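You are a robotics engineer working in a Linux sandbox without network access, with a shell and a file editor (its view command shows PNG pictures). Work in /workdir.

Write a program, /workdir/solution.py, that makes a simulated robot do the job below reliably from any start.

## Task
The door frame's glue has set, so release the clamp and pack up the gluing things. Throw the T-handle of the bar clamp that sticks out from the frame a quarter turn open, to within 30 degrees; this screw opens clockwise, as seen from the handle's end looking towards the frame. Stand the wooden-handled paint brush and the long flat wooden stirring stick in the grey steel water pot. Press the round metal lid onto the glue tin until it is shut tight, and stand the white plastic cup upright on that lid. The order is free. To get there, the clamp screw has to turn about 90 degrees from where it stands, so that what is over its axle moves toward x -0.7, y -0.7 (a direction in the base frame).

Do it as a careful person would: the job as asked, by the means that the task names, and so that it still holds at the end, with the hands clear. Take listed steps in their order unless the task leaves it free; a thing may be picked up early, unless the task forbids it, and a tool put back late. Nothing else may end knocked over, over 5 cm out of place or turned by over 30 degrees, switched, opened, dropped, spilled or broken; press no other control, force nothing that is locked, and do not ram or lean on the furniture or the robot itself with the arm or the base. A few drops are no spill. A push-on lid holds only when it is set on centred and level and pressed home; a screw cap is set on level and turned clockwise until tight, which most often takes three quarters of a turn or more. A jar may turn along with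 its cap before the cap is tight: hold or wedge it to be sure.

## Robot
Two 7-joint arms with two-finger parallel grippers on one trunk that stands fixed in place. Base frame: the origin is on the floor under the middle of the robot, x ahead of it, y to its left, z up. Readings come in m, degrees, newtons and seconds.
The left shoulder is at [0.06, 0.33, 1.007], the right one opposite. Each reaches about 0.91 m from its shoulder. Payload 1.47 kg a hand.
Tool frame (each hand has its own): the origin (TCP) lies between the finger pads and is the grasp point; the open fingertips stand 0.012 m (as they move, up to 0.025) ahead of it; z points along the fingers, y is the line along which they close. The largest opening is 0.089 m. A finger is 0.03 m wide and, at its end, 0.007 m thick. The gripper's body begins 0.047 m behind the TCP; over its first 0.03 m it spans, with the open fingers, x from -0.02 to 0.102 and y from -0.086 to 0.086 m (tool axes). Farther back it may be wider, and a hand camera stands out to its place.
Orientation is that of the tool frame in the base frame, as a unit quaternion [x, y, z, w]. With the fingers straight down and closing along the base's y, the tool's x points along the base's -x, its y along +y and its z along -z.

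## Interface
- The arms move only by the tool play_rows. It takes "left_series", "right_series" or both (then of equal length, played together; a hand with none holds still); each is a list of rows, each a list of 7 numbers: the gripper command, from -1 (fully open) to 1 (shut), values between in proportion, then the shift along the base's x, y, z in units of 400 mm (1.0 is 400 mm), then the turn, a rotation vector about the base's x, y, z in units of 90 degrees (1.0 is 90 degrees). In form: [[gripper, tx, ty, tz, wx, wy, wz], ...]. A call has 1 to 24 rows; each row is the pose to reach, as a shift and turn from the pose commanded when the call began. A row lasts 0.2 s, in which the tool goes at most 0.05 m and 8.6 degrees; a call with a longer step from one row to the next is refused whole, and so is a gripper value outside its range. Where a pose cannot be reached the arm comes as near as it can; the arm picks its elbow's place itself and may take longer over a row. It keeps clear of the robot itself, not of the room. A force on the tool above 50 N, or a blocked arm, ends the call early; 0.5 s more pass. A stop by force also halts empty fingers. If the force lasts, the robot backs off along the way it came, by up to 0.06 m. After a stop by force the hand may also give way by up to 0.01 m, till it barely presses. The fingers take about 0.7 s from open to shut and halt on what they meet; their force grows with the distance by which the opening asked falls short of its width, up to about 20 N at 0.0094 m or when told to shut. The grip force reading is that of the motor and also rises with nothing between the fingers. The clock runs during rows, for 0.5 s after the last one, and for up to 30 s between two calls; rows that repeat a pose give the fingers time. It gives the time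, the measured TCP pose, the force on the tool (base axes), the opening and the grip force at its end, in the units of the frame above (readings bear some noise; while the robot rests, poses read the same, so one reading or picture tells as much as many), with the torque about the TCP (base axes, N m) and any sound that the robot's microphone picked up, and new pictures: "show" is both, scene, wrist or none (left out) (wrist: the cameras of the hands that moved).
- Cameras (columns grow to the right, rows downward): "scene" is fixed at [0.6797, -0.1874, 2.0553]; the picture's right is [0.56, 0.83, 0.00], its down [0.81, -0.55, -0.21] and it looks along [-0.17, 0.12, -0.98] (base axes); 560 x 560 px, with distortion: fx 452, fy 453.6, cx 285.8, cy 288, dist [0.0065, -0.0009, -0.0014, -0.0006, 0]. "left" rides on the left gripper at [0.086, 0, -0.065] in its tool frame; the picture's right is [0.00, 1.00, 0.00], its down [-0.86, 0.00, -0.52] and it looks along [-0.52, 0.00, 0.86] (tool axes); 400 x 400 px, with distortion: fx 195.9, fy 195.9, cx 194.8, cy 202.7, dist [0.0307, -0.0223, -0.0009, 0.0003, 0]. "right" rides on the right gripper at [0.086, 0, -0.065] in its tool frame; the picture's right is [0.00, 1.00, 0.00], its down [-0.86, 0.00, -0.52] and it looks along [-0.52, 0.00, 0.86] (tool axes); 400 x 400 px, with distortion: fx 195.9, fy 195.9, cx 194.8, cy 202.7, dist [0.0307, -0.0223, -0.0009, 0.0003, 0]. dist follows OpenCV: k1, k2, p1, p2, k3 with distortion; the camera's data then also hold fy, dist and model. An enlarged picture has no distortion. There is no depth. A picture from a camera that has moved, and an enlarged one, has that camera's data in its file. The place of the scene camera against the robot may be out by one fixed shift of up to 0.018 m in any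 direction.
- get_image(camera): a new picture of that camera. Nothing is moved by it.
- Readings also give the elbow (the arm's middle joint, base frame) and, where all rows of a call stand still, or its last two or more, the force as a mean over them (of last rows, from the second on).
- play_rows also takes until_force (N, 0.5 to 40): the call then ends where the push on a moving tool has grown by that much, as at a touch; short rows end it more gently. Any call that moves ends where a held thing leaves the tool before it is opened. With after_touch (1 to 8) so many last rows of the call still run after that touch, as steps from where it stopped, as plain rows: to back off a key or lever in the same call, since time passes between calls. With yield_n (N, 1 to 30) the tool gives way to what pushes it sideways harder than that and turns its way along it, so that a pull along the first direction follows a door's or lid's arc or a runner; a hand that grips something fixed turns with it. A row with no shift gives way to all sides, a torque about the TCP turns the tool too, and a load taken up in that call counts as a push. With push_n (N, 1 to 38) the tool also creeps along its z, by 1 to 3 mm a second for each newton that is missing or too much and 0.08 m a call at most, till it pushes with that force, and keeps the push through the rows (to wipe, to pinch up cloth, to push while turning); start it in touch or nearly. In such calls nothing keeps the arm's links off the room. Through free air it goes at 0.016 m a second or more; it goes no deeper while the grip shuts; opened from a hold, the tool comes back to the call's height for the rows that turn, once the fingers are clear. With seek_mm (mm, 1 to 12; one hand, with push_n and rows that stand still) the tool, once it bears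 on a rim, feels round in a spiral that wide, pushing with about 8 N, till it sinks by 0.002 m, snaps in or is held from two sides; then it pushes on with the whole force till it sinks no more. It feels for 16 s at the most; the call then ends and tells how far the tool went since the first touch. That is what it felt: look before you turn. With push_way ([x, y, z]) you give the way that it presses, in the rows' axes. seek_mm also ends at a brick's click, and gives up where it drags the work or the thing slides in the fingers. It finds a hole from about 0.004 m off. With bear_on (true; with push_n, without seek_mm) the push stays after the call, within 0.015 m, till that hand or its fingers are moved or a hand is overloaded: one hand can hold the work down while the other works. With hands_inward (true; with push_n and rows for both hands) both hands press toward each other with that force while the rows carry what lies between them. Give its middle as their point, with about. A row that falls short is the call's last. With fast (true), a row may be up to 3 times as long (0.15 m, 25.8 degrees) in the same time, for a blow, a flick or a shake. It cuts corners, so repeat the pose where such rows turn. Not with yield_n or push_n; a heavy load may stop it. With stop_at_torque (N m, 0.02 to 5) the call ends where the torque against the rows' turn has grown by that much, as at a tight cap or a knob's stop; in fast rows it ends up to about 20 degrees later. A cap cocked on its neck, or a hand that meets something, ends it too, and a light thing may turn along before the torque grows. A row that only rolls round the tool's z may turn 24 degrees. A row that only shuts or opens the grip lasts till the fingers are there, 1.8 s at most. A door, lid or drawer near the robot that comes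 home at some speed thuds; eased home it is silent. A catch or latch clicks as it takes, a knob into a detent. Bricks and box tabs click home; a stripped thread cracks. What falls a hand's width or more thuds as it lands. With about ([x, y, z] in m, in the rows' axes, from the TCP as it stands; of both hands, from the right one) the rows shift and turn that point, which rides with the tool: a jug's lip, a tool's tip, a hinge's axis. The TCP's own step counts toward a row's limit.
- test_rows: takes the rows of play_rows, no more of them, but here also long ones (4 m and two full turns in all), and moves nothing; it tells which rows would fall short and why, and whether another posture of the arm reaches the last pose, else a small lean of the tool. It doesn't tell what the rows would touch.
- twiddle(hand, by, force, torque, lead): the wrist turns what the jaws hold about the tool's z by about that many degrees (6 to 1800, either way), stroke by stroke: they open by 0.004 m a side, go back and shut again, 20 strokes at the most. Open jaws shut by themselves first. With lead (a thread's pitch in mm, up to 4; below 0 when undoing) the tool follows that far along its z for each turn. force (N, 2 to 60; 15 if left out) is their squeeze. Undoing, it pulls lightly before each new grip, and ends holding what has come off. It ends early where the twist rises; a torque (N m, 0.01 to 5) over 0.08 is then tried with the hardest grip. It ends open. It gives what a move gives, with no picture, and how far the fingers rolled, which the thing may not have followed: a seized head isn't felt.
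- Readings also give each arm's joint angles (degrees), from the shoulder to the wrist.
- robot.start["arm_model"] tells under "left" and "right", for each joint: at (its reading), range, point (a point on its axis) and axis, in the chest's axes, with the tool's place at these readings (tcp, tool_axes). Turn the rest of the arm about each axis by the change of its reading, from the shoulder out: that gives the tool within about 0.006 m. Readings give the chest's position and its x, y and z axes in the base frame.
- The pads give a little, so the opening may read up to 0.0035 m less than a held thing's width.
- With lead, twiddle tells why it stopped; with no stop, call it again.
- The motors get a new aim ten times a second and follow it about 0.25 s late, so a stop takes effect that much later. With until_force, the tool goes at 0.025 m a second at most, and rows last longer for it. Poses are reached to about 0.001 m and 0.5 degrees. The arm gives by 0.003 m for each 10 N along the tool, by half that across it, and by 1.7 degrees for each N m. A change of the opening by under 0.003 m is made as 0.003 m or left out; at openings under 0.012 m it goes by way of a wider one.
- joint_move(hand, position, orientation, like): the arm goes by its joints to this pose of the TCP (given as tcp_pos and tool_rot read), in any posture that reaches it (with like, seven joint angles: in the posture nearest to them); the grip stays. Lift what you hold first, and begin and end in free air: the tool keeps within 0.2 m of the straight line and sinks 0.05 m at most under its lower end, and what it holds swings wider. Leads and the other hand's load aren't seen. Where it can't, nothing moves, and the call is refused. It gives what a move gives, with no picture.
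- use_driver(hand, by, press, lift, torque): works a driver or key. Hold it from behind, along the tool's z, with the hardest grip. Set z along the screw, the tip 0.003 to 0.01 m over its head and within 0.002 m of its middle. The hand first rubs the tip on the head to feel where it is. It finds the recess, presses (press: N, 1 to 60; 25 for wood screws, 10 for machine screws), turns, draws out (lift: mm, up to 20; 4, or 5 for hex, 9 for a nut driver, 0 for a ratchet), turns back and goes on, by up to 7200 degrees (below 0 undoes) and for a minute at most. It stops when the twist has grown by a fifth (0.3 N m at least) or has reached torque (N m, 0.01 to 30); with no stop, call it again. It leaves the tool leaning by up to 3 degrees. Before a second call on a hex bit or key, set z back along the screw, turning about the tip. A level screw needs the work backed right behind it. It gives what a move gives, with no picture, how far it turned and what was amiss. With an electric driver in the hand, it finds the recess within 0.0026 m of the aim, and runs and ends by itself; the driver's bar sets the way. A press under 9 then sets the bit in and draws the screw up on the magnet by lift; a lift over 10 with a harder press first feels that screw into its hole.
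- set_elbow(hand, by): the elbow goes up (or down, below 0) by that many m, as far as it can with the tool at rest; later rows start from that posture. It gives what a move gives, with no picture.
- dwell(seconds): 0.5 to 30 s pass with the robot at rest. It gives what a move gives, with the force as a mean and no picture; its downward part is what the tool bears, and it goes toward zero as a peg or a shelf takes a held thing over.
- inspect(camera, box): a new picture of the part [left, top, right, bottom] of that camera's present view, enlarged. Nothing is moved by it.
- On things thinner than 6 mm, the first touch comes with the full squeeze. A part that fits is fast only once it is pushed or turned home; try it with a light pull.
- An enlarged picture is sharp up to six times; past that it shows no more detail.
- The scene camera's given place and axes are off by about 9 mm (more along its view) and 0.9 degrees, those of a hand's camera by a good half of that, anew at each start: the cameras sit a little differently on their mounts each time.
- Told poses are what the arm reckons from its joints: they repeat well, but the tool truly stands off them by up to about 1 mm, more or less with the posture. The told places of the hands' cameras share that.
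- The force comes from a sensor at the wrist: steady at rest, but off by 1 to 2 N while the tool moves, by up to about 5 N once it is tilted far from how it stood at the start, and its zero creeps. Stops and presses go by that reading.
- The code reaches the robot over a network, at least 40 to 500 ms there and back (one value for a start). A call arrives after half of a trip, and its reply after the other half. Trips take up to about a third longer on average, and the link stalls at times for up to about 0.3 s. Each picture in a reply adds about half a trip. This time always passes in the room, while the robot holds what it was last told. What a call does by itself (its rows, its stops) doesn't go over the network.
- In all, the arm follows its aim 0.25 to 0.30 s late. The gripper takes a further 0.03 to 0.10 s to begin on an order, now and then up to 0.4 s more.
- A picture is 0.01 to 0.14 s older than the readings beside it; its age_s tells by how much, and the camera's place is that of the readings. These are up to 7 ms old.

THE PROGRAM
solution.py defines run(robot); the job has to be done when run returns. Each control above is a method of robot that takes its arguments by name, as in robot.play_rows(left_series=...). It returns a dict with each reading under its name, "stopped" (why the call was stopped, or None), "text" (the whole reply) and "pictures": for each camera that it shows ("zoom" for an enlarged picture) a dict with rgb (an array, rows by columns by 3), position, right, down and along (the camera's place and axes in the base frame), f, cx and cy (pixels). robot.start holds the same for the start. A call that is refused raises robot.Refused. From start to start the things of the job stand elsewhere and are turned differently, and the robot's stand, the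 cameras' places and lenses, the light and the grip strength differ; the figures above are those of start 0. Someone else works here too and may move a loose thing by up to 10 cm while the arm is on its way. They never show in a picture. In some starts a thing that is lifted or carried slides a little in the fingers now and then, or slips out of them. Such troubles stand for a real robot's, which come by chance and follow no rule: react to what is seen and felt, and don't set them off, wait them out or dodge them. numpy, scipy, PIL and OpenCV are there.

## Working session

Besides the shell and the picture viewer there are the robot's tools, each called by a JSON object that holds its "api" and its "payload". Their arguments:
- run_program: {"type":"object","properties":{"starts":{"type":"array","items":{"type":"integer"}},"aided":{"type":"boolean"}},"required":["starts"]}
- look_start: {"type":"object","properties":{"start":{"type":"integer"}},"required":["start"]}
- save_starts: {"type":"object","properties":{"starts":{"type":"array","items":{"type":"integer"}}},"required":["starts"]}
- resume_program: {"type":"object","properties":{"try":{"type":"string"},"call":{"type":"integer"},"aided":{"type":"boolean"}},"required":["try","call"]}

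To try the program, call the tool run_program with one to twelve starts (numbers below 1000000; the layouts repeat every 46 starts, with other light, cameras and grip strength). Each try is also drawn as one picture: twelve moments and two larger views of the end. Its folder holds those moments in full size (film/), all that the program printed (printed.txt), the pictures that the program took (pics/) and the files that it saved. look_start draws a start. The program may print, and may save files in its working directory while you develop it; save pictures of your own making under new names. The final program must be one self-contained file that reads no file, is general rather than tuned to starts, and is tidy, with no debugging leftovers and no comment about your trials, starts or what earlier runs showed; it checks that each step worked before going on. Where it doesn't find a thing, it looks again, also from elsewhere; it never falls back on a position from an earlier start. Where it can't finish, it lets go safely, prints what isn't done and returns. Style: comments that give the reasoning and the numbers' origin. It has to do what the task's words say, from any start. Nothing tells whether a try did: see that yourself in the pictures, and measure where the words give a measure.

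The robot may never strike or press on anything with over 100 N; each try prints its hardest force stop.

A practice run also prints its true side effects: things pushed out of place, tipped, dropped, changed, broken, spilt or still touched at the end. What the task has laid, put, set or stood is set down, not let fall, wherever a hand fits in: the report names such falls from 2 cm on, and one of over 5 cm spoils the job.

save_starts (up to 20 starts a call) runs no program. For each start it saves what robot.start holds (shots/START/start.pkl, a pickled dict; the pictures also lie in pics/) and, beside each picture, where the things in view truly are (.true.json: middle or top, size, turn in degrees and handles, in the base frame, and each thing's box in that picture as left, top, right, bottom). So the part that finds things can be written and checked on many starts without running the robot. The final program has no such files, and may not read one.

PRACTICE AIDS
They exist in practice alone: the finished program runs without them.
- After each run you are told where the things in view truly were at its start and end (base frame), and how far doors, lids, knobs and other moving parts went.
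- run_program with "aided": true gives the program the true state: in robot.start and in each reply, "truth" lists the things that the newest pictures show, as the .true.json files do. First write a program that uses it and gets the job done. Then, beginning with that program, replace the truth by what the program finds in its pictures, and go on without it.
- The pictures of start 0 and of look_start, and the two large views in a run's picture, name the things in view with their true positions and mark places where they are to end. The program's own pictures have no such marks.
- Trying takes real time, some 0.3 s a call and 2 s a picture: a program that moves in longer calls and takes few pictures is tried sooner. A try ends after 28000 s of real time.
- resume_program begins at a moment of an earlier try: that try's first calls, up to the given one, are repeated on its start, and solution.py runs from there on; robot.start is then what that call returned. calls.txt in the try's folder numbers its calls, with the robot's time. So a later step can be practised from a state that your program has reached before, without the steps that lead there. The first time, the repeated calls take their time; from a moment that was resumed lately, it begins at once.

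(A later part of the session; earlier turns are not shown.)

View /workdir/viz/a.png

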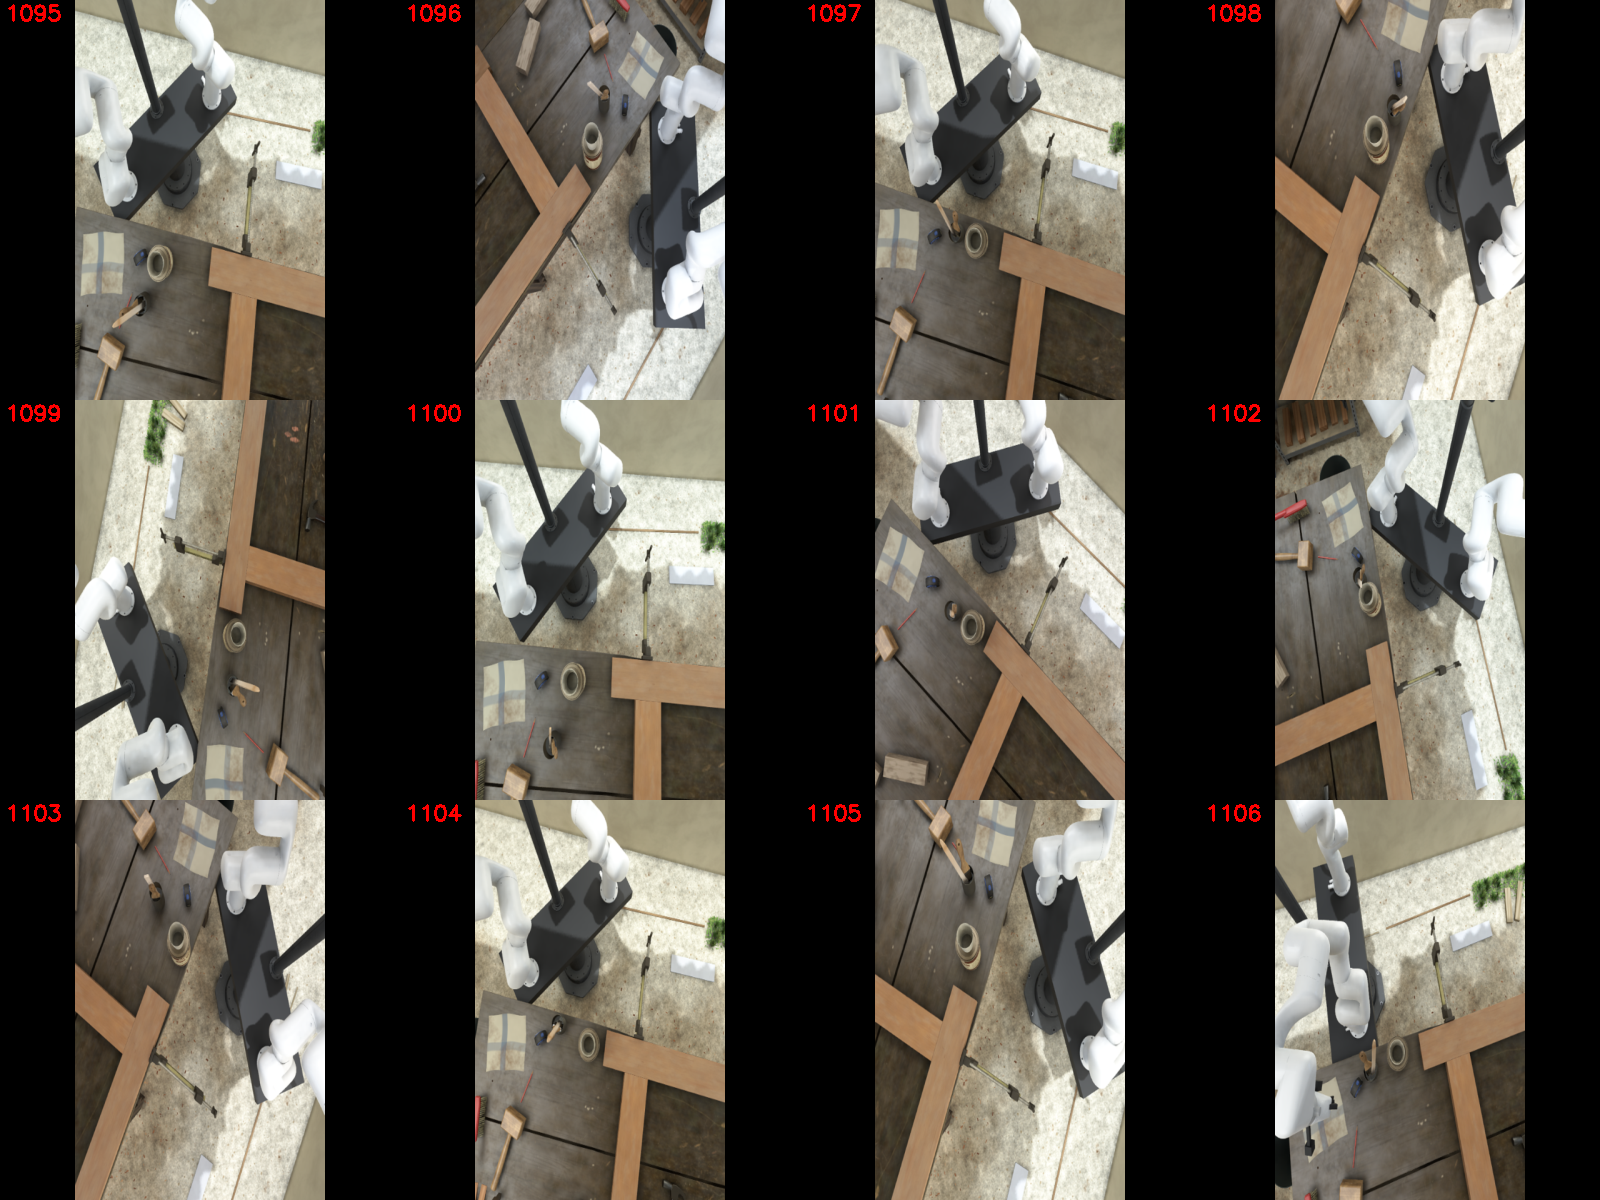

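{"api": "run_program", "payload": {"starts": [1107,1108,1109,1110,1111,1112,1113,1114,1115,1116,1117,1118]}}

```text
start 1107: the program ran to its end; ended at 350 s after 259 calls; force stops 0; side effects: none; picture: runs/054_start1107/film.png
truly, at the start (base frame, m): clamp screw middle [0.628, -0.172, 0.824], turned to -0.0 degrees (shut -5400.0, open 1980.0); paint brush middle [0.201, -0.83, 0.808], turned -4.0 degrees; brush water pot middle [0.107, -0.605, 0.847], turned -179.0 degrees; glue tin middle [0.296, -0.54, 0.869], turned 32.0 degrees; stirring stick middle [0.37, -0.8, 0.804], turned 90.0 degrees; glue cup middle [0.494, -0.724, 0.838], turned -114.0 degrees; tin lid middle [0.46, -0.58, 0.847], turned 0.0 degrees
truly, at the end (base frame, m): clamp screw middle [0.628, -0.173, 0.824], turned to 90.9 degrees (shut -5400.0, open 1980.0); paint brush middle [0.088, -0.596, 0.908], turned -25.0 degrees; brush water pot middle [0.107, -0.605, 0.847], turned -179.0 degrees; glue tin middle [0.296, -0.54, 0.869], turned 32.0 degrees; stirring stick middle [0.087, -0.597, 0.948], turned -23.0 degrees; glue cup middle [0.296, -0.541, 0.98], turned -114.0 degrees; tin lid middle [0.296, -0.54, 0.938], turned -22.0 degrees; tape measure middle [0.02, -0.58, 0.833], turned 40.0 degrees; cotton rag middle [-0.198, -0.638, 0.801], its own corners [[-0.297, -0.773, 0.801], [-0.063, -0.729, 0.801], [-0.103, -0.511, 0.801], [-0.336, -0.555, 0.801]], 100% lying open; red pencil middle [-0.033, -0.787, 0.803], turned 70.0 degrees
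truly, parts that move: clamp screw turns from -5400 (shut) to 1980 (open) degrees: -0 at the start, -0 to 90.9 on the way, 90.9 at the end; clamp jaw slides from -60 (shut) to 22 (open) mm: -0 at the start, -0 to 1 on the way, 1 at the end

start 1108: the program ran to its end; ended at 351 s after 311 calls; force stops 0; side effects: none; picture: runs/054_start1108/film.png
truly, at the start (base frame, m): clamp screw middle [0.495, 0.322, 0.824], turned to -0.0 degrees (shut -5400.0, open 1980.0); paint brush middle [0.6, -0.434, 0.808], turned 151.0 degrees; brush water pot middle [0.395, -0.264, 0.847], turned -46.0 degrees; glue tin middle [0.597, -0.221, 0.869], turned 58.0 degrees; stirring stick middle [0.849, -0.404, 0.804], turned 96.0 degrees; glue cup middle [0.802, -0.193, 0.838], turned 131.0 degrees; tin lid middle [0.665, -0.085, 0.847], turned 45.0 degrees; tape measure middle [0.354, -0.396, 0.833], turned 85.0 degrees
truly, at the end (base frame, m): clamp screw middle [0.496, 0.321, 0.824], turned to 90.4 degrees (shut -5400.0, open 1980.0); paint brush middle [0.392, -0.285, 0.908], turned 82.0 degrees; brush water pot middle [0.395, -0.264, 0.847], turned -46.0 degrees; glue tin middle [0.597, -0.221, 0.869], turned 59.0 degrees; stirring stick middle [0.4, -0.284, 0.948], turned -89.0 degrees; glue cup middle [0.597, -0.22, 0.98], turned 130.0 degrees; tin lid middle [0.597, -0.221, 0.938], turned 48.0 degrees
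truly, parts that move: clamp screw turns from -5400 (shut) to 1980 (open) degrees: -0 at the start, -0 to 90.4 on the way, 90.4 at the end; clamp jaw slides from -60 (shut) to 22 (open) mm: -0 at the start, -0 to 1 on the way, 1 at the end

start 1109: the program ran to its end; ended at 361 s after 284 calls; force stops 0; side effects: none; picture: runs/054_start1109/film.png
truly, at the start (base frame, m): clamp screw middle [0.495, 0.251, 0.824], turned to -0.0 degrees (shut -5400.0, open 1980.0); paint brush middle [0.573, -0.431, 0.808], turned 135.0 degrees; brush water pot middle [0.649, -0.379, 0.847], turned -21.0 degrees; glue tin middle [0.534, -0.219, 0.869], turned 128.0 degrees; stirring stick middle [0.781, -0.605, 0.804], turned 77.0 degrees; glue cup middle [0.911, -0.359, 0.838], turned -114.0 degrees; tin lid middle [0.665, -0.156, 0.847], turned 45.0 degrees; tape measure middle [0.354, -0.467, 0.833], turned 85.0 degrees; clamp jaw middle [0.678, 0.066, 0.784], slid to -0.0 (shut -0.06, open 0.022)
truly, at the end (base frame, m): clamp screw middle [0.496, 0.25, 0.824], turned to 89.5 degrees (shut -5400.0, open 1980.0); paint brush middle [0.66, -0.361, 0.908], turned -122.0 degrees; brush water pot middle [0.649, -0.379, 0.847], turned -21.0 degrees; glue tin middle [0.534, -0.218, 0.869], turned 128.0 degrees; stirring stick middle [0.627, -0.345, 0.943], turned 102.0 degrees; glue cup middle [0.534, -0.219, 0.98], turned -114.0 degrees; tin lid middle [0.534, -0.218, 0.938], turned 38.0 degrees
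truly, parts that move: clamp screw turns from -5400 (shut) to 1980 (open) degrees: -0 at the start, -0 to 89.5 on the way, 89.5 at the end; clamp jaw slides from -60 (shut) to 22 (open) mm: -0 at the start, -0 to 1 on the way, 1 at the end

start 1110: the program ran to its end; ended at 399 s after 285 calls; force stops 0; side effects: none; picture: runs/054_start1110/film.png
truly, at the start (base frame, m): clamp screw middle [0.495, 0.322, 0.824], turned to -0.0 degrees (shut -5400.0, open 1980.0); paint brush middle [0.652, -0.297, 0.808], turned -115.0 degrees; brush water pot middle [0.466, -0.373, 0.847], turned 121.0 degrees; glue tin middle [0.537, -0.212, 0.869], turned 45.0 degrees; stirring stick middle [0.861, -0.395, 0.804], turned -69.0 degrees; glue cup middle [0.781, -0.168, 0.838], turned 123.0 degrees; tin lid middle [0.665, -0.085, 0.847], turned 45.0 degrees; tape measure middle [0.354, -0.396, 0.833], turned 85.0 degrees; clamp jaw middle [0.678, 0.137, 0.784], slid to -0.0 (shut -0.06, open 0.022)
truly, at the end (base frame, m): clamp screw middle [0.496, 0.321, 0.824], turned to 90.0 degrees (shut -5400.0, open 1980.0); paint brush middle [0.464, -0.352, 0.908], turned -85.0 degrees; brush water pot middle [0.466, -0.373, 0.847], turned 121.0 degrees; glue tin middle [0.537, -0.212, 0.869], turned 45.0 degrees; stirring stick middle [0.504, -0.355, 0.94], turned -137.0 degrees; glue cup middle [0.537, -0.21, 0.98], turned 123.0 degrees; tin lid middle [0.537, -0.212, 0.938], turned 43.0 degrees
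truly, parts that move: clamp screw turns from -5400 (shut) to 1980 (open) degrees: -0 at the start, -0 to 90 on the way, 90 at the end; clamp jaw slides from -60 (shut) to 22 (open) mm: -0 at the start, -0 to 1 on the way, 1 at the end

start 1111: the program ran to its end; ended at 465 s after 374 calls; force stops 0; side effects: none; picture: runs/054_start1111/film.png
truly, at the start (base frame, m): clamp screw middle [0.495, 0.322, 0.824], turned to -0.0 degrees (shut -5400.0, open 1980.0); paint brush middle [0.638, -0.466, 0.808], turned 126.0 degrees; brush water pot middle [0.501, -0.49, 0.847], turned -42.0 degrees; glue tin middle [0.502, -0.266, 0.869], turned -49.0 degrees; stirring stick middle [0.922, -0.458, 0.804], turned 56.0 degrees; glue cup middle [0.897, -0.286, 0.838], turned -82.0 degrees; tin lid middle [0.665, -0.085, 0.847], turned 45.0 degrees; tape measure middle [0.354, -0.396, 0.833], turned 85.0 degrees
truly, at the end (base frame, m): clamp screw middle [0.496, 0.321, 0.824], turned to 90.7 degrees (shut -5400.0, open 1980.0); paint brush middle [0.51, -0.509, 0.908], turned 111.0 degrees; brush water pot middle [0.502, -0.49, 0.847], turned -43.0 degrees; glue tin middle [0.502, -0.266, 0.869], turned -49.0 degrees; stirring stick middle [0.512, -0.508, 0.948], turned 118.0 degrees; glue cup middle [0.5, -0.264, 0.98], turned -111.0 degrees; tin lid middle [0.502, -0.266, 0.938], turned 45.0 degrees
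truly, parts that move: clamp screw turns from -5400 (shut) to 1980 (open) degrees: -0 at the start, -0 to 90.7 on the way, 90.7 at the end; clamp jaw slides from -60 (shut) to 22 (open) mm: -0 at the start, -0 to 1 on the way, 1 at the end
brush: the stick has been moved
stick: right arm: stopped in row 5 (right hand): the held thing left the tool; the commanded pose is now the measured one
stick: right arm: stopped in row 5 (right hand): the held thing left the tool; the commanded pose is now the measured one
stick: right arm: stopped in row 6 (right hand): the held thing left the tool; the commanded pose is now the measured one

start 1112: the program ran to its end; ended at 359 s after 298 calls; force stops 0; side effects: none; picture: runs/054_start1112/film.png
truly, at the start (base frame, m): clamp screw middle [0.495, 0.322, 0.824], turned to -0.0 degrees (shut -5400.0, open 1980.0); paint brush middle [0.573, -0.334, 0.808], turned -137.0 degrees; brush water pot middle [0.413, -0.279, 0.847], turned 172.0 degrees; glue tin middle [0.537, -0.212, 0.869], turned 45.0 degrees; stirring stick middle [0.778, -0.437, 0.804], turned 157.0 degrees; glue cup middle [0.781, -0.263, 0.838], turned 53.0 degrees; tin lid middle [0.665, -0.085, 0.847], turned 45.0 degrees; tape measure middle [0.354, -0.396, 0.833], turned 85.0 degrees
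truly, at the end (base frame, m): clamp screw middle [0.496, 0.321, 0.824], turned to 89.7 degrees (shut -5400.0, open 1980.0); paint brush middle [0.404, -0.262, 0.913], turned -60.0 degrees; brush water pot middle [0.413, -0.279, 0.847], turned 172.0 degrees; glue tin middle [0.537, -0.212, 0.869], turned 45.0 degrees; stirring stick middle [0.37, -0.287, 0.941], turned -179.0 degrees; glue cup middle [0.538, -0.212, 0.98], turned 54.0 degrees; tin lid middle [0.537, -0.212, 0.938], turned 48.0 degrees
truly, parts that move: clamp screw turns from -5400 (shut) to 1980 (open) degrees: -0 at the start, -0 to 89.7 on the way, 89.7 at the end; clamp jaw slides from -60 (shut) to 22 (open) mm: -0 at the start, -0 to 1 on the way, 1 at the end

start 1113: the program ran to its end; ended at 365 s after 293 calls; force stops 0; side effects: none; picture: runs/054_start1113/film.png
truly, at the start (base frame, m): clamp screw middle [0.53, 0.286, 0.824], turned to -0.0 degrees (shut -5400.0, open 1980.0); paint brush middle [0.655, -0.534, 0.808], turned 45.0 degrees; brush water pot middle [0.663, -0.358, 0.847], turned 12.0 degrees; glue tin middle [0.573, -0.248, 0.869], turned 45.0 degrees; stirring stick middle [0.733, -0.551, 0.804], turned -140.0 degrees; glue cup middle [0.848, -0.25, 0.838], turned 55.0 degrees; tin lid middle [0.7, -0.12, 0.847], turned 45.0 degrees; tape measure middle [0.389, -0.431, 0.833], turned 85.0 degrees
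truly, at the end (base frame, m): clamp screw middle [0.531, 0.286, 0.824], turned to 89.6 degrees (shut -5400.0, open 1980.0); paint brush middle [0.673, -0.339, 0.908], turned -117.0 degrees; brush water pot middle [0.664, -0.357, 0.847], turned 12.0 degrees; glue tin middle [0.573, -0.248, 0.869], turned 45.0 degrees; stirring stick middle [0.638, -0.326, 0.943], turned 110.0 degrees; glue cup middle [0.574, -0.247, 0.98], turned 55.0 degrees; tin lid middle [0.573, -0.248, 0.938], turned 45.0 degrees
truly, parts that move: clamp screw turns from -5400 (shut) to 1980 (open) degrees: -0 at the start, -0 to 89.6 on the way, 89.6 at the end; clamp jaw slides from -60 (shut) to 22 (open) mm: -0 at the start, -0 to 1 on the way, 1 at the end
brush: the stick has been moved

start 1114: the program ran to its end; ended at 332 s after 304 calls; force stops 0; side effects: none; picture: runs/054_start1114/film.png
truly, at the start (base frame, m): clamp screw middle [0.577, -0.122, 0.824], turned to -0.0 degrees (shut -5400.0, open 1980.0); paint brush middle [0.098, -0.779, 0.808], turned -167.0 degrees; brush water pot middle [0.162, -0.605, 0.847], turned 149.0 degrees; glue tin middle [0.195, -0.474, 0.869], turned -90.0 degrees; stirring stick middle [0.289, -0.967, 0.804], turned -16.0 degrees; glue cup middle [0.313, -0.809, 0.838], turned 122.0 degrees; tin lid middle [0.41, -0.53, 0.847], turned 0.0 degrees
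truly, at the end (base frame, m): clamp screw middle [0.577, -0.123, 0.824], turned to 90.4 degrees (shut -5400.0, open 1980.0); paint brush middle [0.182, -0.598, 0.908], turned -160.0 degrees; brush water pot middle [0.162, -0.605, 0.847], turned 149.0 degrees; glue tin middle [0.195, -0.474, 0.869], turned -90.0 degrees; stirring stick middle [0.183, -0.599, 0.948], turned -161.0 degrees; glue cup middle [0.195, -0.474, 0.98], turned 122.0 degrees; tin lid middle [0.195, -0.474, 0.938], turned -46.0 degrees; tape measure middle [-0.03, -0.53, 0.833], turned 40.0 degrees; red pencil middle [-0.083, -0.737, 0.803], turned 70.0 degrees; cotton rag middle [-0.248, -0.588, 0.801], its own corners [[-0.347, -0.723, 0.801], [-0.113, -0.679, 0.801], [-0.153, -0.461, 0.801], [-0.386, -0.505, 0.801]], 100% lying open
truly, parts that move: clamp screw turns from -5400 (shut) to 1980 (open) degrees: -0 at the start, -0 to 90.4 on the way, 90.4 at the end; clamp jaw slides from -60 (shut) to 22 (open) mm: -0 at the start, -0 to 1 on the way, 1 at the end
stick: right arm: stopped in row 5 (right hand): the held thing left the tool; the commanded pose is now the measured one

start 1115: the program ran to its end; ended at 339 s after 276 calls; force stops 0; side effects: none; picture: runs/054_start1115/film.png
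truly, at the start (base frame, m): clamp screw middle [0.495, 0.251, 0.824], turned to -0.0 degrees (shut -5400.0, open 1980.0); paint brush middle [0.634, -0.493, 0.808], turned 96.0 degrees; brush water pot middle [0.423, -0.395, 0.847], turned 71.0 degrees; glue tin middle [0.529, -0.323, 0.869], turned -142.0 degrees; stirring stick middle [0.791, -0.422, 0.804], turned -32.0 degrees; glue cup middle [0.884, -0.348, 0.838], turned 57.0 degrees; tin lid middle [0.665, -0.156, 0.847], turned 45.0 degrees; tape measure middle [0.354, -0.467, 0.833], turned 85.0 degrees
truly, at the end (base frame, m): clamp screw middle [0.496, 0.25, 0.824], turned to 86.8 degrees (shut -5400.0, open 1980.0); paint brush middle [0.411, -0.377, 0.908], turned -58.0 degrees; brush water pot middle [0.423, -0.394, 0.847], turned 71.0 degrees; glue tin middle [0.529, -0.323, 0.869], turned -142.0 degrees; stirring stick middle [0.448, -0.361, 0.94], turned -110.0 degrees; glue cup middle [0.53, -0.323, 0.98], turned 56.0 degrees; tin lid middle [0.529, -0.323, 0.938], turned 46.0 degrees
truly, parts that move: clamp screw turns from -5400 (shut) to 1980 (open) degrees: -0 at the start, -0 to 86.8 on the way, 86.8 at the end; clamp jaw slides from -60 (shut) to 22 (open) mm: -0 at the start, -0 to 1 on the way, 1 at the end

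start 1116: the program ran to its end; ended at 355 s after 297 calls; force stops 0; side effects: none; picture: runs/054_start1116/film.png
truly, at the start (base frame, m): clamp screw middle [0.495, 0.322, 0.824], turned to -0.0 degrees (shut -5400.0, open 1980.0); paint brush middle [0.716, -0.381, 0.808], turned 149.0 degrees; brush water pot middle [0.55, -0.468, 0.847], turned 120.0 degrees; glue tin middle [0.467, -0.236, 0.869], turned -138.0 degrees; stirring stick middle [0.757, -0.304, 0.804], turned 135.0 degrees; glue cup middle [0.79, -0.173, 0.838], turned -39.0 degrees; tin lid middle [0.665, -0.085, 0.847], turned 45.0 degrees; tape measure middle [0.354, -0.396, 0.833], turned 85.0 degrees
truly, at the end (base frame, m): clamp screw middle [0.496, 0.321, 0.824], turned to 89.9 degrees (shut -5400.0, open 1980.0); paint brush middle [0.56, -0.449, 0.908], turned -117.0 degrees; brush water pot middle [0.551, -0.467, 0.847], turned 120.0 degrees; glue tin middle [0.467, -0.235, 0.869], turned -138.0 degrees; stirring stick middle [0.523, -0.438, 0.943], turned 114.0 degrees; glue cup middle [0.468, -0.235, 0.98], turned -39.0 degrees; tin lid middle [0.467, -0.235, 0.938], turned 39.0 degrees
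truly, parts that move: clamp screw turns from -5400 (shut) to 1980 (open) degrees: -0 at the start, -0 to 89.9 on the way, 89.9 at the end; clamp jaw slides from -60 (shut) to 22 (open) mm: -0 at the start, -0 to 1 on the way, 1 at the end

start 1117: the program ran to its end; ended at 361 s after 273 calls; force stops 0; side effects: none; picture: runs/054_start1117/film.png
truly, at the start (base frame, m): clamp screw middle [0.627, -0.172, 0.824], turned to -0.0 degrees (shut -5400.0, open 1980.0); paint brush middle [0.045, -0.806, 0.808], turned 92.0 degrees; brush water pot middle [0.149, -0.512, 0.847], turned -107.0 degrees; glue tin middle [0.202, -0.65, 0.869], turned -10.0 degrees; stirring stick middle [0.335, -0.917, 0.804], turned -133.0 degrees; glue cup middle [0.48, -0.721, 0.838], turned -24.0 degrees; tin lid middle [0.46, -0.58, 0.847], turned 0.0 degrees
truly, at the end (base frame, m): clamp screw middle [0.627, -0.173, 0.824], turned to 89.1 degrees (shut -5400.0, open 1980.0); paint brush middle [0.129, -0.52, 0.908], turned 22.0 degrees; brush water pot middle [0.149, -0.512, 0.847], turned -107.0 degrees; glue tin middle [0.202, -0.65, 0.869], turned -10.0 degrees; stirring stick middle [0.13, -0.523, 0.948], turned 26.0 degrees; glue cup middle [0.203, -0.651, 0.98], turned -24.0 degrees; tin lid middle [0.202, -0.65, 0.938], turned -39.0 degrees; tape measure middle [0.02, -0.58, 0.833], turned 40.0 degrees; cotton rag middle [-0.198, -0.638, 0.801], its own corners [[-0.297, -0.773, 0.801], [-0.063, -0.729, 0.801], [-0.103, -0.511, 0.801], [-0.336, -0.555, 0.801]], 100% lying open; red pencil middle [-0.033, -0.787, 0.803], turned 70.0 degrees
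truly, parts that move: clamp screw turns from -5400 (shut) to 1980 (open) degrees: -0 at the start, -0 to 89.1 on the way, 89.1 at the end; clamp jaw slides from -60 (shut) to 22 (open) mm: -0 at the start, -0 to 1 on the way, 1 at the end

start 1118: the program ran to its end; ended at 358 s after 310 calls; force stops 0; side effects: none; picture: runs/054_start1118/film.png
truly, at the start (base frame, m): clamp screw middle [0.53, 0.357, 0.824], turned to -0.0 degrees (shut -5400.0, open 1980.0); paint brush middle [0.636, -0.334, 0.808], turned 57.0 degrees; brush water pot middle [0.484, -0.323, 0.847], turned 41.0 degrees; glue tin middle [0.573, -0.177, 0.869], turned 45.0 degrees; stirring stick middle [0.809, -0.306, 0.804], turned -147.0 degrees; glue cup middle [0.812, -0.148, 0.838], turned -140.0 degrees; tin lid middle [0.7, -0.05, 0.847], turned 45.0 degrees; tape measure middle [0.389, -0.361, 0.833], turned 85.0 degrees
truly, at the end (base frame, m): clamp screw middle [0.531, 0.356, 0.824], turned to 89.3 degrees (shut -5400.0, open 1980.0); paint brush middle [0.496, -0.344, 0.908], turned 120.0 degrees; brush water pot middle [0.486, -0.325, 0.847], turned 43.0 degrees; glue tin middle [0.573, -0.177, 0.869], turned 45.0 degrees; stirring stick middle [0.526, -0.32, 0.943], turned -12.0 degrees; glue cup middle [0.572, -0.176, 0.98], turned -140.0 degrees; tin lid middle [0.573, -0.177, 0.938], turned 48.0 degrees
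truly, parts that move: clamp screw turns from -5400 (shut) to 1980 (open) degrees: -0 at the start, -0 to 89.3 on the way, 89.3 at the end; clamp jaw slides from -60 (shut) to 22 (open) mm: -0 at the start, -0 to 1 on the way, 1 at the end
```

```bash
cd /workdir; cmp solution.py solution_v11.py
```

```text
(no output)
```

{"api": "run_program", "payload": {"starts": [1119,1120,1121,1122,1123,1124,1125,1126,1127,1128]}}

```text
start 1119: the program ran to its end; ended at 371 s after 315 calls; force stops 0; side effects: none; picture: runs/055_start1119/film.png
truly, at the start (base frame, m): clamp screw middle [0.353, 0.039, 0.824], turned to -0.0 degrees (shut -5400.0, open 1980.0); paint brush middle [0.486, -0.673, 0.808], turned 70.0 degrees; brush water pot middle [0.264, -0.588, 0.847], turned 8.0 degrees; glue tin middle [0.403, -0.475, 0.869], turned 50.0 degrees; stirring stick middle [0.742, -0.712, 0.804], turned -91.0 degrees; glue cup middle [0.639, -0.471, 0.838], turned -175.0 degrees; tin lid middle [0.523, -0.368, 0.847], turned 45.0 degrees; clamp jaw middle [0.537, -0.146, 0.784], slid to -0.0 (shut -0.06, open 0.022)
truly, at the end (base frame, m): clamp screw middle [0.354, 0.038, 0.824], turned to 88.3 degrees (shut -5400.0, open 1980.0); paint brush middle [0.243, -0.591, 0.908], turned 8.0 degrees; brush water pot middle [0.264, -0.588, 0.847], turned 8.0 degrees; glue tin middle [0.403, -0.475, 0.869], turned 50.0 degrees; stirring stick middle [0.243, -0.587, 0.948], turned -1.0 degrees; glue cup middle [0.402, -0.476, 0.98], turned -172.0 degrees; tin lid middle [0.403, -0.475, 0.938], turned 2.0 degrees; tape measure middle [0.212, -0.679, 0.833], turned 85.0 degrees
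truly, parts that move: clamp screw turns from -5400 (shut) to 1980 (open) degrees: -0 at the start, -0 to 88.3 on the way, 88.3 at the end; clamp jaw slides from -60 (shut) to 22 (open) mm: -0 at the start, -0 to 1 on the way, 1 at the end
brush: right arm: stopped in row 6 (right hand): the held thing left the tool; the commanded pose is now the measured one

start 1120: the program ran to its end; ended at 514 s after 362 calls; force stops 0; side effects: none; picture: runs/055_start1120/film.png
truly, at the start (base frame, m): clamp screw middle [0.53, 0.286, 0.824], turned to -0.0 degrees (shut -5400.0, open 1980.0); paint brush middle [0.676, -0.581, 0.808], turned -88.0 degrees; brush water pot middle [0.463, -0.484, 0.847], turned 126.0 degrees; glue tin middle [0.631, -0.326, 0.869], turned -108.0 degrees; stirring stick middle [0.792, -0.34, 0.804], turned 135.0 degrees; glue cup middle [0.887, -0.339, 0.838], turned 126.0 degrees; tin lid middle [0.7, -0.12, 0.847], turned 45.0 degrees; tape measure middle [0.389, -0.431, 0.833], turned 85.0 degrees
truly, at the end (base frame, m): clamp screw middle [0.531, 0.286, 0.824], turned to 89.3 degrees (shut -5400.0, open 1980.0); paint brush middle [0.48, -0.466, 0.908], turned -128.0 degrees; brush water pot middle [0.466, -0.483, 0.847], turned 129.0 degrees; glue tin middle [0.631, -0.326, 0.869], turned -108.0 degrees; stirring stick middle [0.46, -0.545, 0.81], turned -2.0 degrees; glue cup middle [0.632, -0.324, 0.98], turned 126.0 degrees; tin lid middle [0.631, -0.326, 0.938], turned 45.0 degrees
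truly, parts that move: clamp screw turns from -5400 (shut) to 1980 (open) degrees: -0 at the start, -0 to 89.3 on the way, 89.3 at the end; clamp jaw slides from -60 (shut) to 22 (open) mm: -0 at the start, -0 to 1 on the way, 1 at the end
cup: the cup is not where it was
brush: right arm: stopped in row 5 (right hand): the held thing left the tool; the commanded pose is now the measured one
stick: right arm: stopped in row 4 (right hand): the held thing left the tool; the commanded pose is now the measured one

start 1121: the program ran to its end; ended at 453 s after 272 calls; force stops 0; side effects: none; picture: runs/055_start1121/film.png
truly, at the start (base frame, m): clamp screw middle [0.495, 0.322, 0.824], turned to -0.0 degrees (shut -5400.0, open 1980.0); paint brush middle [0.573, -0.361, 0.808], turned 135.0 degrees; brush water pot middle [0.507, -0.412, 0.847], turned -141.0 degrees; glue tin middle [0.542, -0.163, 0.869], turned 155.0 degrees; stirring stick middle [0.809, -0.488, 0.804], turned 170.0 degrees; glue cup middle [0.887, -0.315, 0.838], turned 127.0 degrees; tin lid middle [0.665, -0.085, 0.847], turned 45.0 degrees; tape measure middle [0.354, -0.396, 0.833], turned 85.0 degrees
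truly, at the end (base frame, m): clamp screw middle [0.496, 0.321, 0.824], turned to 88.6 degrees (shut -5400.0, open 1980.0); paint brush middle [0.509, -0.392, 0.909], turned -97.0 degrees; brush water pot middle [0.507, -0.412, 0.847], turned -141.0 degrees; glue tin middle [0.541, -0.163, 0.869], turned 155.0 degrees; stirring stick middle [0.473, -0.393, 0.944], turned 129.0 degrees; glue cup middle [0.542, -0.164, 0.98], turned 128.0 degrees; tin lid middle [0.541, -0.163, 0.938], turned 40.0 degrees
truly, parts that move: clamp screw turns from -5400 (shut) to 1980 (open) degrees: -0 at the start, -0 to 88.6 on the way, 88.6 at the end; clamp jaw slides from -60 (shut) to 22 (open) mm: -0 at the start, -0 to 1 on the way, 1 at the end

start 1122: the program ran to its end; ended at 347 s after 289 calls; force stops 0; side effects: none; picture: runs/055_start1122/film.png
truly, at the start (base frame, m): clamp screw middle [0.627, -0.122, 0.824], turned to -0.0 degrees (shut -5400.0, open 1980.0); paint brush middle [0.093, -0.714, 0.808], turned -55.0 degrees; brush water pot middle [0.149, -0.484, 0.847], turned 107.0 degrees; glue tin middle [0.28, -0.53, 0.869], turned 0.0 degrees; stirring stick middle [0.302, -0.945, 0.804], turned 171.0 degrees; glue cup middle [0.452, -0.814, 0.838], turned -22.0 degrees; tin lid middle [0.46, -0.53, 0.847], turned 0.0 degrees; clamp jaw middle [0.626, -0.383, 0.784], slid to -0.0 (shut -0.06, open 0.022)
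truly, at the end (base frame, m): clamp screw middle [0.627, -0.123, 0.824], turned to 88.4 degrees (shut -5400.0, open 1980.0); paint brush middle [0.154, -0.464, 0.909], turned -105.0 degrees; brush water pot middle [0.149, -0.484, 0.847], turned 107.0 degrees; glue tin middle [0.28, -0.53, 0.869], turned 0.0 degrees; stirring stick middle [0.116, -0.461, 0.943], turned 125.0 degrees; glue cup middle [0.28, -0.53, 0.98], turned -25.0 degrees; tin lid middle [0.28, -0.53, 0.938], turned -26.0 degrees; tape measure middle [0.02, -0.53, 0.833], turned 40.0 degrees; red pencil middle [-0.033, -0.737, 0.803], turned 70.0 degrees; cotton rag middle [-0.198, -0.588, 0.801], its own corners [[-0.297, -0.723, 0.801], [-0.063, -0.679, 0.801], [-0.103, -0.461, 0.801], [-0.336, -0.505, 0.801]], 100% lying open
truly, parts that move: clamp screw turns from -5400 (shut) to 1980 (open) degrees: -0 at the start, -0 to 88.4 on the way, 88.4 at the end; clamp jaw slides from -60 (shut) to 22 (open) mm: -0 at the start, -0 to 1 on the way, 1 at the end

start 1123: the program ran to its end; ended at 471 s after 360 calls; force stops 1, the hardest at 52 N; side effects: none; picture: runs/055_start1123/film.png
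truly, at the start (base frame, m): clamp screw middle [0.495, 0.322, 0.824], turned to -0.0 degrees (shut -5400.0, open 1980.0); paint brush middle [0.682, -0.556, 0.808], turned -152.0 degrees; brush water pot middle [0.514, -0.472, 0.847], turned 157.0 degrees; glue tin middle [0.455, -0.221, 0.869], turned 117.0 degrees; stirring stick middle [0.774, -0.333, 0.804], turned 121.0 degrees; glue cup middle [0.909, -0.299, 0.838], turned -174.0 degrees; tin lid middle [0.665, -0.085, 0.847], turned 45.0 degrees; tape measure middle [0.354, -0.396, 0.833], turned 85.0 degrees; red pencil middle [0.463, -0.58, 0.803], turned 115.0 degrees
truly, at the end (base frame, m): clamp screw middle [0.496, 0.321, 0.824], turned to 90.4 degrees (shut -5400.0, open 1980.0); paint brush middle [0.518, -0.451, 0.908], turned -100.0 degrees; brush water pot middle [0.514, -0.472, 0.847], turned 157.0 degrees; glue tin middle [0.461, -0.219, 0.869], turned 120.0 degrees; stirring stick middle [0.48, -0.449, 0.943], turned 127.0 degrees; glue cup middle [0.463, -0.218, 0.978], turned -174.0 degrees; tin lid middle [0.461, -0.22, 0.936], turned 45.0 degrees
truly, parts that move: clamp screw turns from -5400 (shut) to 1980 (open) degrees: -0 at the start, -0 to 90.4 on the way, 90.4 at the end; clamp jaw slides from -60 (shut) to 22 (open) mm: -0 at the start, -0 to 1 on the way, 1 at the end
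lid: right arm: stopped in row 3 (right hand): the force on the tool passed its limit at 52 N (the readings are from after the stop); the commanded pose is now the measured one

start 1124: the program ran to its end; ended at 495 s after 290 calls; force stops 0; side effects: none; picture: runs/055_start1124/film.png
truly, at the start (base frame, m): clamp screw middle [0.495, 0.322, 0.824], turned to -0.0 degrees (shut -5400.0, open 1980.0); paint brush middle [0.625, -0.414, 0.808], turned 172.0 degrees; brush water pot middle [0.407, -0.303, 0.847], turned -6.0 degrees; glue tin middle [0.544, -0.189, 0.869], turned -137.0 degrees; stirring stick middle [0.757, -0.304, 0.804], turned 135.0 degrees; glue cup middle [0.848, -0.28, 0.838], turned -2.0 degrees; tin lid middle [0.665, -0.085, 0.847], turned 45.0 degrees; tape measure middle [0.354, -0.396, 0.833], turned 85.0 degrees
truly, at the end (base frame, m): clamp screw middle [0.496, 0.321, 0.824], turned to 90.2 degrees (shut -5400.0, open 1980.0); paint brush middle [0.395, -0.284, 0.908], turned -58.0 degrees; brush water pot middle [0.406, -0.302, 0.847], turned -6.0 degrees; glue tin middle [0.544, -0.189, 0.869], turned -137.0 degrees; stirring stick middle [0.366, -0.309, 0.943], turned 169.0 degrees; glue cup middle [0.545, -0.189, 0.98], turned -2.0 degrees; tin lid middle [0.544, -0.189, 0.938], turned 55.0 degrees
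truly, parts that move: clamp screw turns from -5400 (shut) to 1980 (open) degrees: -0 at the start, -0 to 90.2 on the way, 90.2 at the end; clamp jaw slides from -60 (shut) to 22 (open) mm: -0 at the start, -0 to 1 on the way, 1 at the end

start 1125: the program ran to its end; ended at 372 s after 322 calls; force stops 0; side effects: none; picture: runs/055_start1125/film.png
truly, at the start (base frame, m): clamp screw middle [0.495, 0.322, 0.824], turned to -0.0 degrees (shut -5400.0, open 1980.0); paint brush middle [0.6, -0.424, 0.808], turned -126.0 degrees; brush water pot middle [0.442, -0.275, 0.847], turned 48.0 degrees; glue tin middle [0.577, -0.221, 0.869], turned -131.0 degrees; stirring stick middle [0.798, -0.377, 0.804], turned -149.0 degrees; glue cup middle [0.749, -0.207, 0.838], turned 84.0 degrees; tin lid middle [0.665, -0.085, 0.847], turned 45.0 degrees; tape measure middle [0.354, -0.396, 0.833], turned 85.0 degrees
truly, at the end (base frame, m): clamp screw middle [0.496, 0.321, 0.824], turned to 90.3 degrees (shut -5400.0, open 1980.0); paint brush middle [0.432, -0.257, 0.908], turned -60.0 degrees; brush water pot middle [0.442, -0.275, 0.847], turned 48.0 degrees; glue tin middle [0.577, -0.221, 0.869], turned -131.0 degrees; stirring stick middle [0.467, -0.244, 0.945], turned 71.0 degrees; glue cup middle [0.576, -0.22, 0.98], turned 85.0 degrees; tin lid middle [0.577, -0.221, 0.938], turned 41.0 degrees
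truly, parts that move: clamp screw turns from -5400 (shut) to 1980 (open) degrees: -0 at the start, -0 to 90.3 on the way, 90.3 at the end; clamp jaw slides from -60 (shut) to 22 (open) mm: -0 at the start, -0 to 1 on the way, 1 at the end
stick: right arm: stopped in row 7 (right hand): the held thing left the tool; the commanded pose is now the measured one
stick: right arm: stopped in row 4 (right hand): the held thing left the tool; the commanded pose is now the measured one

start 1126: the program ran to its end; ended at 468 s after 307 calls; force stops 0; side effects: none; picture: runs/055_start1126/film.png
truly, at the start (base frame, m): clamp screw middle [0.53, 0.286, 0.824], turned to -0.0 degrees (shut -5400.0, open 1980.0); paint brush middle [0.763, -0.449, 0.808], turned 145.0 degrees; brush water pot middle [0.535, -0.501, 0.847], turned 44.0 degrees; glue tin middle [0.501, -0.296, 0.869], turned 166.0 degrees; stirring stick middle [0.764, -0.298, 0.804], turned -41.0 degrees; glue cup middle [0.897, -0.304, 0.838], turned -117.0 degrees; tin lid middle [0.7, -0.12, 0.847], turned 45.0 degrees; tape measure middle [0.389, -0.431, 0.833], turned 85.0 degrees; clamp jaw middle [0.714, 0.101, 0.784], slid to -0.0 (shut -0.06, open 0.022)
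truly, at the end (base frame, m): clamp screw middle [0.531, 0.286, 0.824], turned to 87.5 degrees (shut -5400.0, open 1980.0); paint brush middle [0.543, -0.482, 0.908], turned -110.0 degrees; brush water pot middle [0.536, -0.502, 0.847], turned 45.0 degrees; glue tin middle [0.501, -0.296, 0.869], turned 166.0 degrees; stirring stick middle [0.548, -0.485, 0.948], turned -120.0 degrees; glue cup middle [0.502, -0.296, 0.98], turned -115.0 degrees; tin lid middle [0.501, -0.296, 0.938], turned 46.0 degrees
truly, parts that move: clamp screw turns from -5400 (shut) to 1980 (open) degrees: -0 at the start, -0 to 87.5 on the way, 87.5 at the end; clamp jaw slides from -60 (shut) to 22 (open) mm: -0 at the start, -0 to 1 on the way, 1 at the end

start 1127: the program ran to its end; ended at 369 s after 271 calls; force stops 0; side effects: none; picture: runs/055_start1127/film.png
truly, at the start (base frame, m): clamp screw middle [0.53, 0.286, 0.824], turned to -0.0 degrees (shut -5400.0, open 1980.0); paint brush middle [0.592, -0.488, 0.808], turned 140.0 degrees; brush water pot middle [0.467, -0.354, 0.847], turned 45.0 degrees; glue tin middle [0.544, -0.253, 0.869], turned 23.0 degrees; stirring stick middle [0.812, -0.55, 0.804], turned 123.0 degrees; glue cup middle [0.87, -0.281, 0.838], turned 152.0 degrees; tin lid middle [0.7, -0.12, 0.847], turned 45.0 degrees; tape measure middle [0.389, -0.431, 0.833], turned 85.0 degrees; clamp jaw middle [0.714, 0.101, 0.784], slid to -0.0 (shut -0.06, open 0.022)
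truly, at the end (base frame, m): clamp screw middle [0.531, 0.286, 0.824], turned to 89.4 degrees (shut -5400.0, open 1980.0); paint brush middle [0.463, -0.333, 0.908], turned -80.0 degrees; brush water pot middle [0.467, -0.354, 0.847], turned 45.0 degrees; glue tin middle [0.544, -0.252, 0.869], turned 23.0 degrees; stirring stick middle [0.429, -0.343, 0.944], turned 143.0 degrees; glue cup middle [0.545, -0.252, 0.98], turned 153.0 degrees; tin lid middle [0.544, -0.252, 0.938], turned 46.0 degrees
truly, parts that move: clamp screw turns from -5400 (shut) to 1980 (open) degrees: -0 at the start, -0 to 89.4 on the way, 89.4 at the end; clamp jaw slides from -60 (shut) to 22 (open) mm: -0 at the start, -0 to 1 on the way, 1 at the end

start 1128: the program ran to its end; ended at 449 s after 312 calls; force stops 0; side effects: none; picture: runs/055_start1128/film.png
truly, at the start (base frame, m): clamp screw middle [0.46, 0.286, 0.824], turned to -0.0 degrees (shut -5400.0, open 1980.0); paint brush middle [0.537, -0.396, 0.808], turned 135.0 degrees; brush water pot middle [0.472, -0.504, 0.847], turned 173.0 degrees; glue tin middle [0.502, -0.248, 0.869], turned 45.0 degrees; stirring stick middle [0.733, -0.343, 0.804], turned 152.0 degrees; glue cup middle [0.843, -0.293, 0.838], turned -135.0 degrees; tin lid middle [0.629, -0.12, 0.847], turned 45.0 degrees; tape measure middle [0.318, -0.431, 0.833], turned 85.0 degrees; clamp jaw middle [0.643, 0.101, 0.784], slid to -0.0 (shut -0.06, open 0.022)
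truly, at the end (base frame, m): clamp screw middle [0.46, 0.286, 0.824], turned to 86.6 degrees (shut -5400.0, open 1980.0); paint brush middle [0.46, -0.523, 0.909], turned 58.0 degrees; brush water pot middle [0.471, -0.506, 0.847], turned 173.0 degrees; glue tin middle [0.502, -0.247, 0.869], turned 45.0 degrees; stirring stick middle [0.493, -0.538, 0.944], turned -77.0 degrees; glue cup middle [0.501, -0.247, 0.98], turned -136.0 degrees; tin lid middle [0.502, -0.247, 0.938], turned 47.0 degrees; cotton rag middle [0.204, -0.627, 0.801], its own corners [[0.231, -0.792, 0.801], [0.364, -0.595, 0.801], [0.182, -0.469, 0.801], [0.049, -0.666, 0.801]], 100% lying open
truly, parts that move: clamp screw turns from -5400 (shut) to 1980 (open) degrees: -0 at the start, -0 to 86.6 on the way, 86.6 at the end; clamp jaw slides from -60 (shut) to 22 (open) mm: -0 at the start, -0 to 1 on the way, 1 at the end
```

```bash
cd /workdir; ls; cmp solution.py solution_v11.py && echo same; wc -l solution.py src/*.py; ls runs | tail -15; cat /tmp/m.py; cat /tmp/ed.py
```

```text
dev
pics
runs
shots
solution.py
solution_v10.py
solution_v11.py
solution_v7.py
solution_v8.py
solution_v9.py
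src
src_v1
src_v10
src_v11
src_v11a
src_v2
src_v3
src_v4
src_v5
src_v6
src_v7
src_v8
src_v9
start0
viz
same
  2106 solution.py
   149 src/a_head.py
   240 src/b_plan.py
   140 src/c_arm.py
   314 src/d1_see.py
   274 src/d2_eyes.py
   989 src/e_job.py
  4212 total
054_start1114
054_start1115
054_start1116
054_start1117
054_start1118
055_start1119
055_start1120
055_start1121
055_start1122
055_start1123
055_start1124
055_start1125
055_start1126
055_start1127
055_start1128
import sys,cv2,numpy as np
d=sys.argv[1]; tiles=[]
for n in sys.argv[2:]:
    im=cv2.resize(cv2.imread('/workdir/runs/%s/pics/%s.png'%(d,n)),(400,400)); cv2.putText(im,n,(5,20),0,0.6,(0,0,255),2); tiles.append(im)
while len(tiles)%4: tiles.append(0*tiles[0])
cv2.imwrite('/workdir/viz/a.png',np.vstack([np.hstack(tiles[i:i+4]) for i in range(0,len(tiles),4)]))
import re
def sub(f,a,b):
    p='/workdir/src/'+f; s=open(p).read(); assert s.count(a)==1,(f,a,s.count(a)); open(p,'w').write(s.replace(a,b))
```

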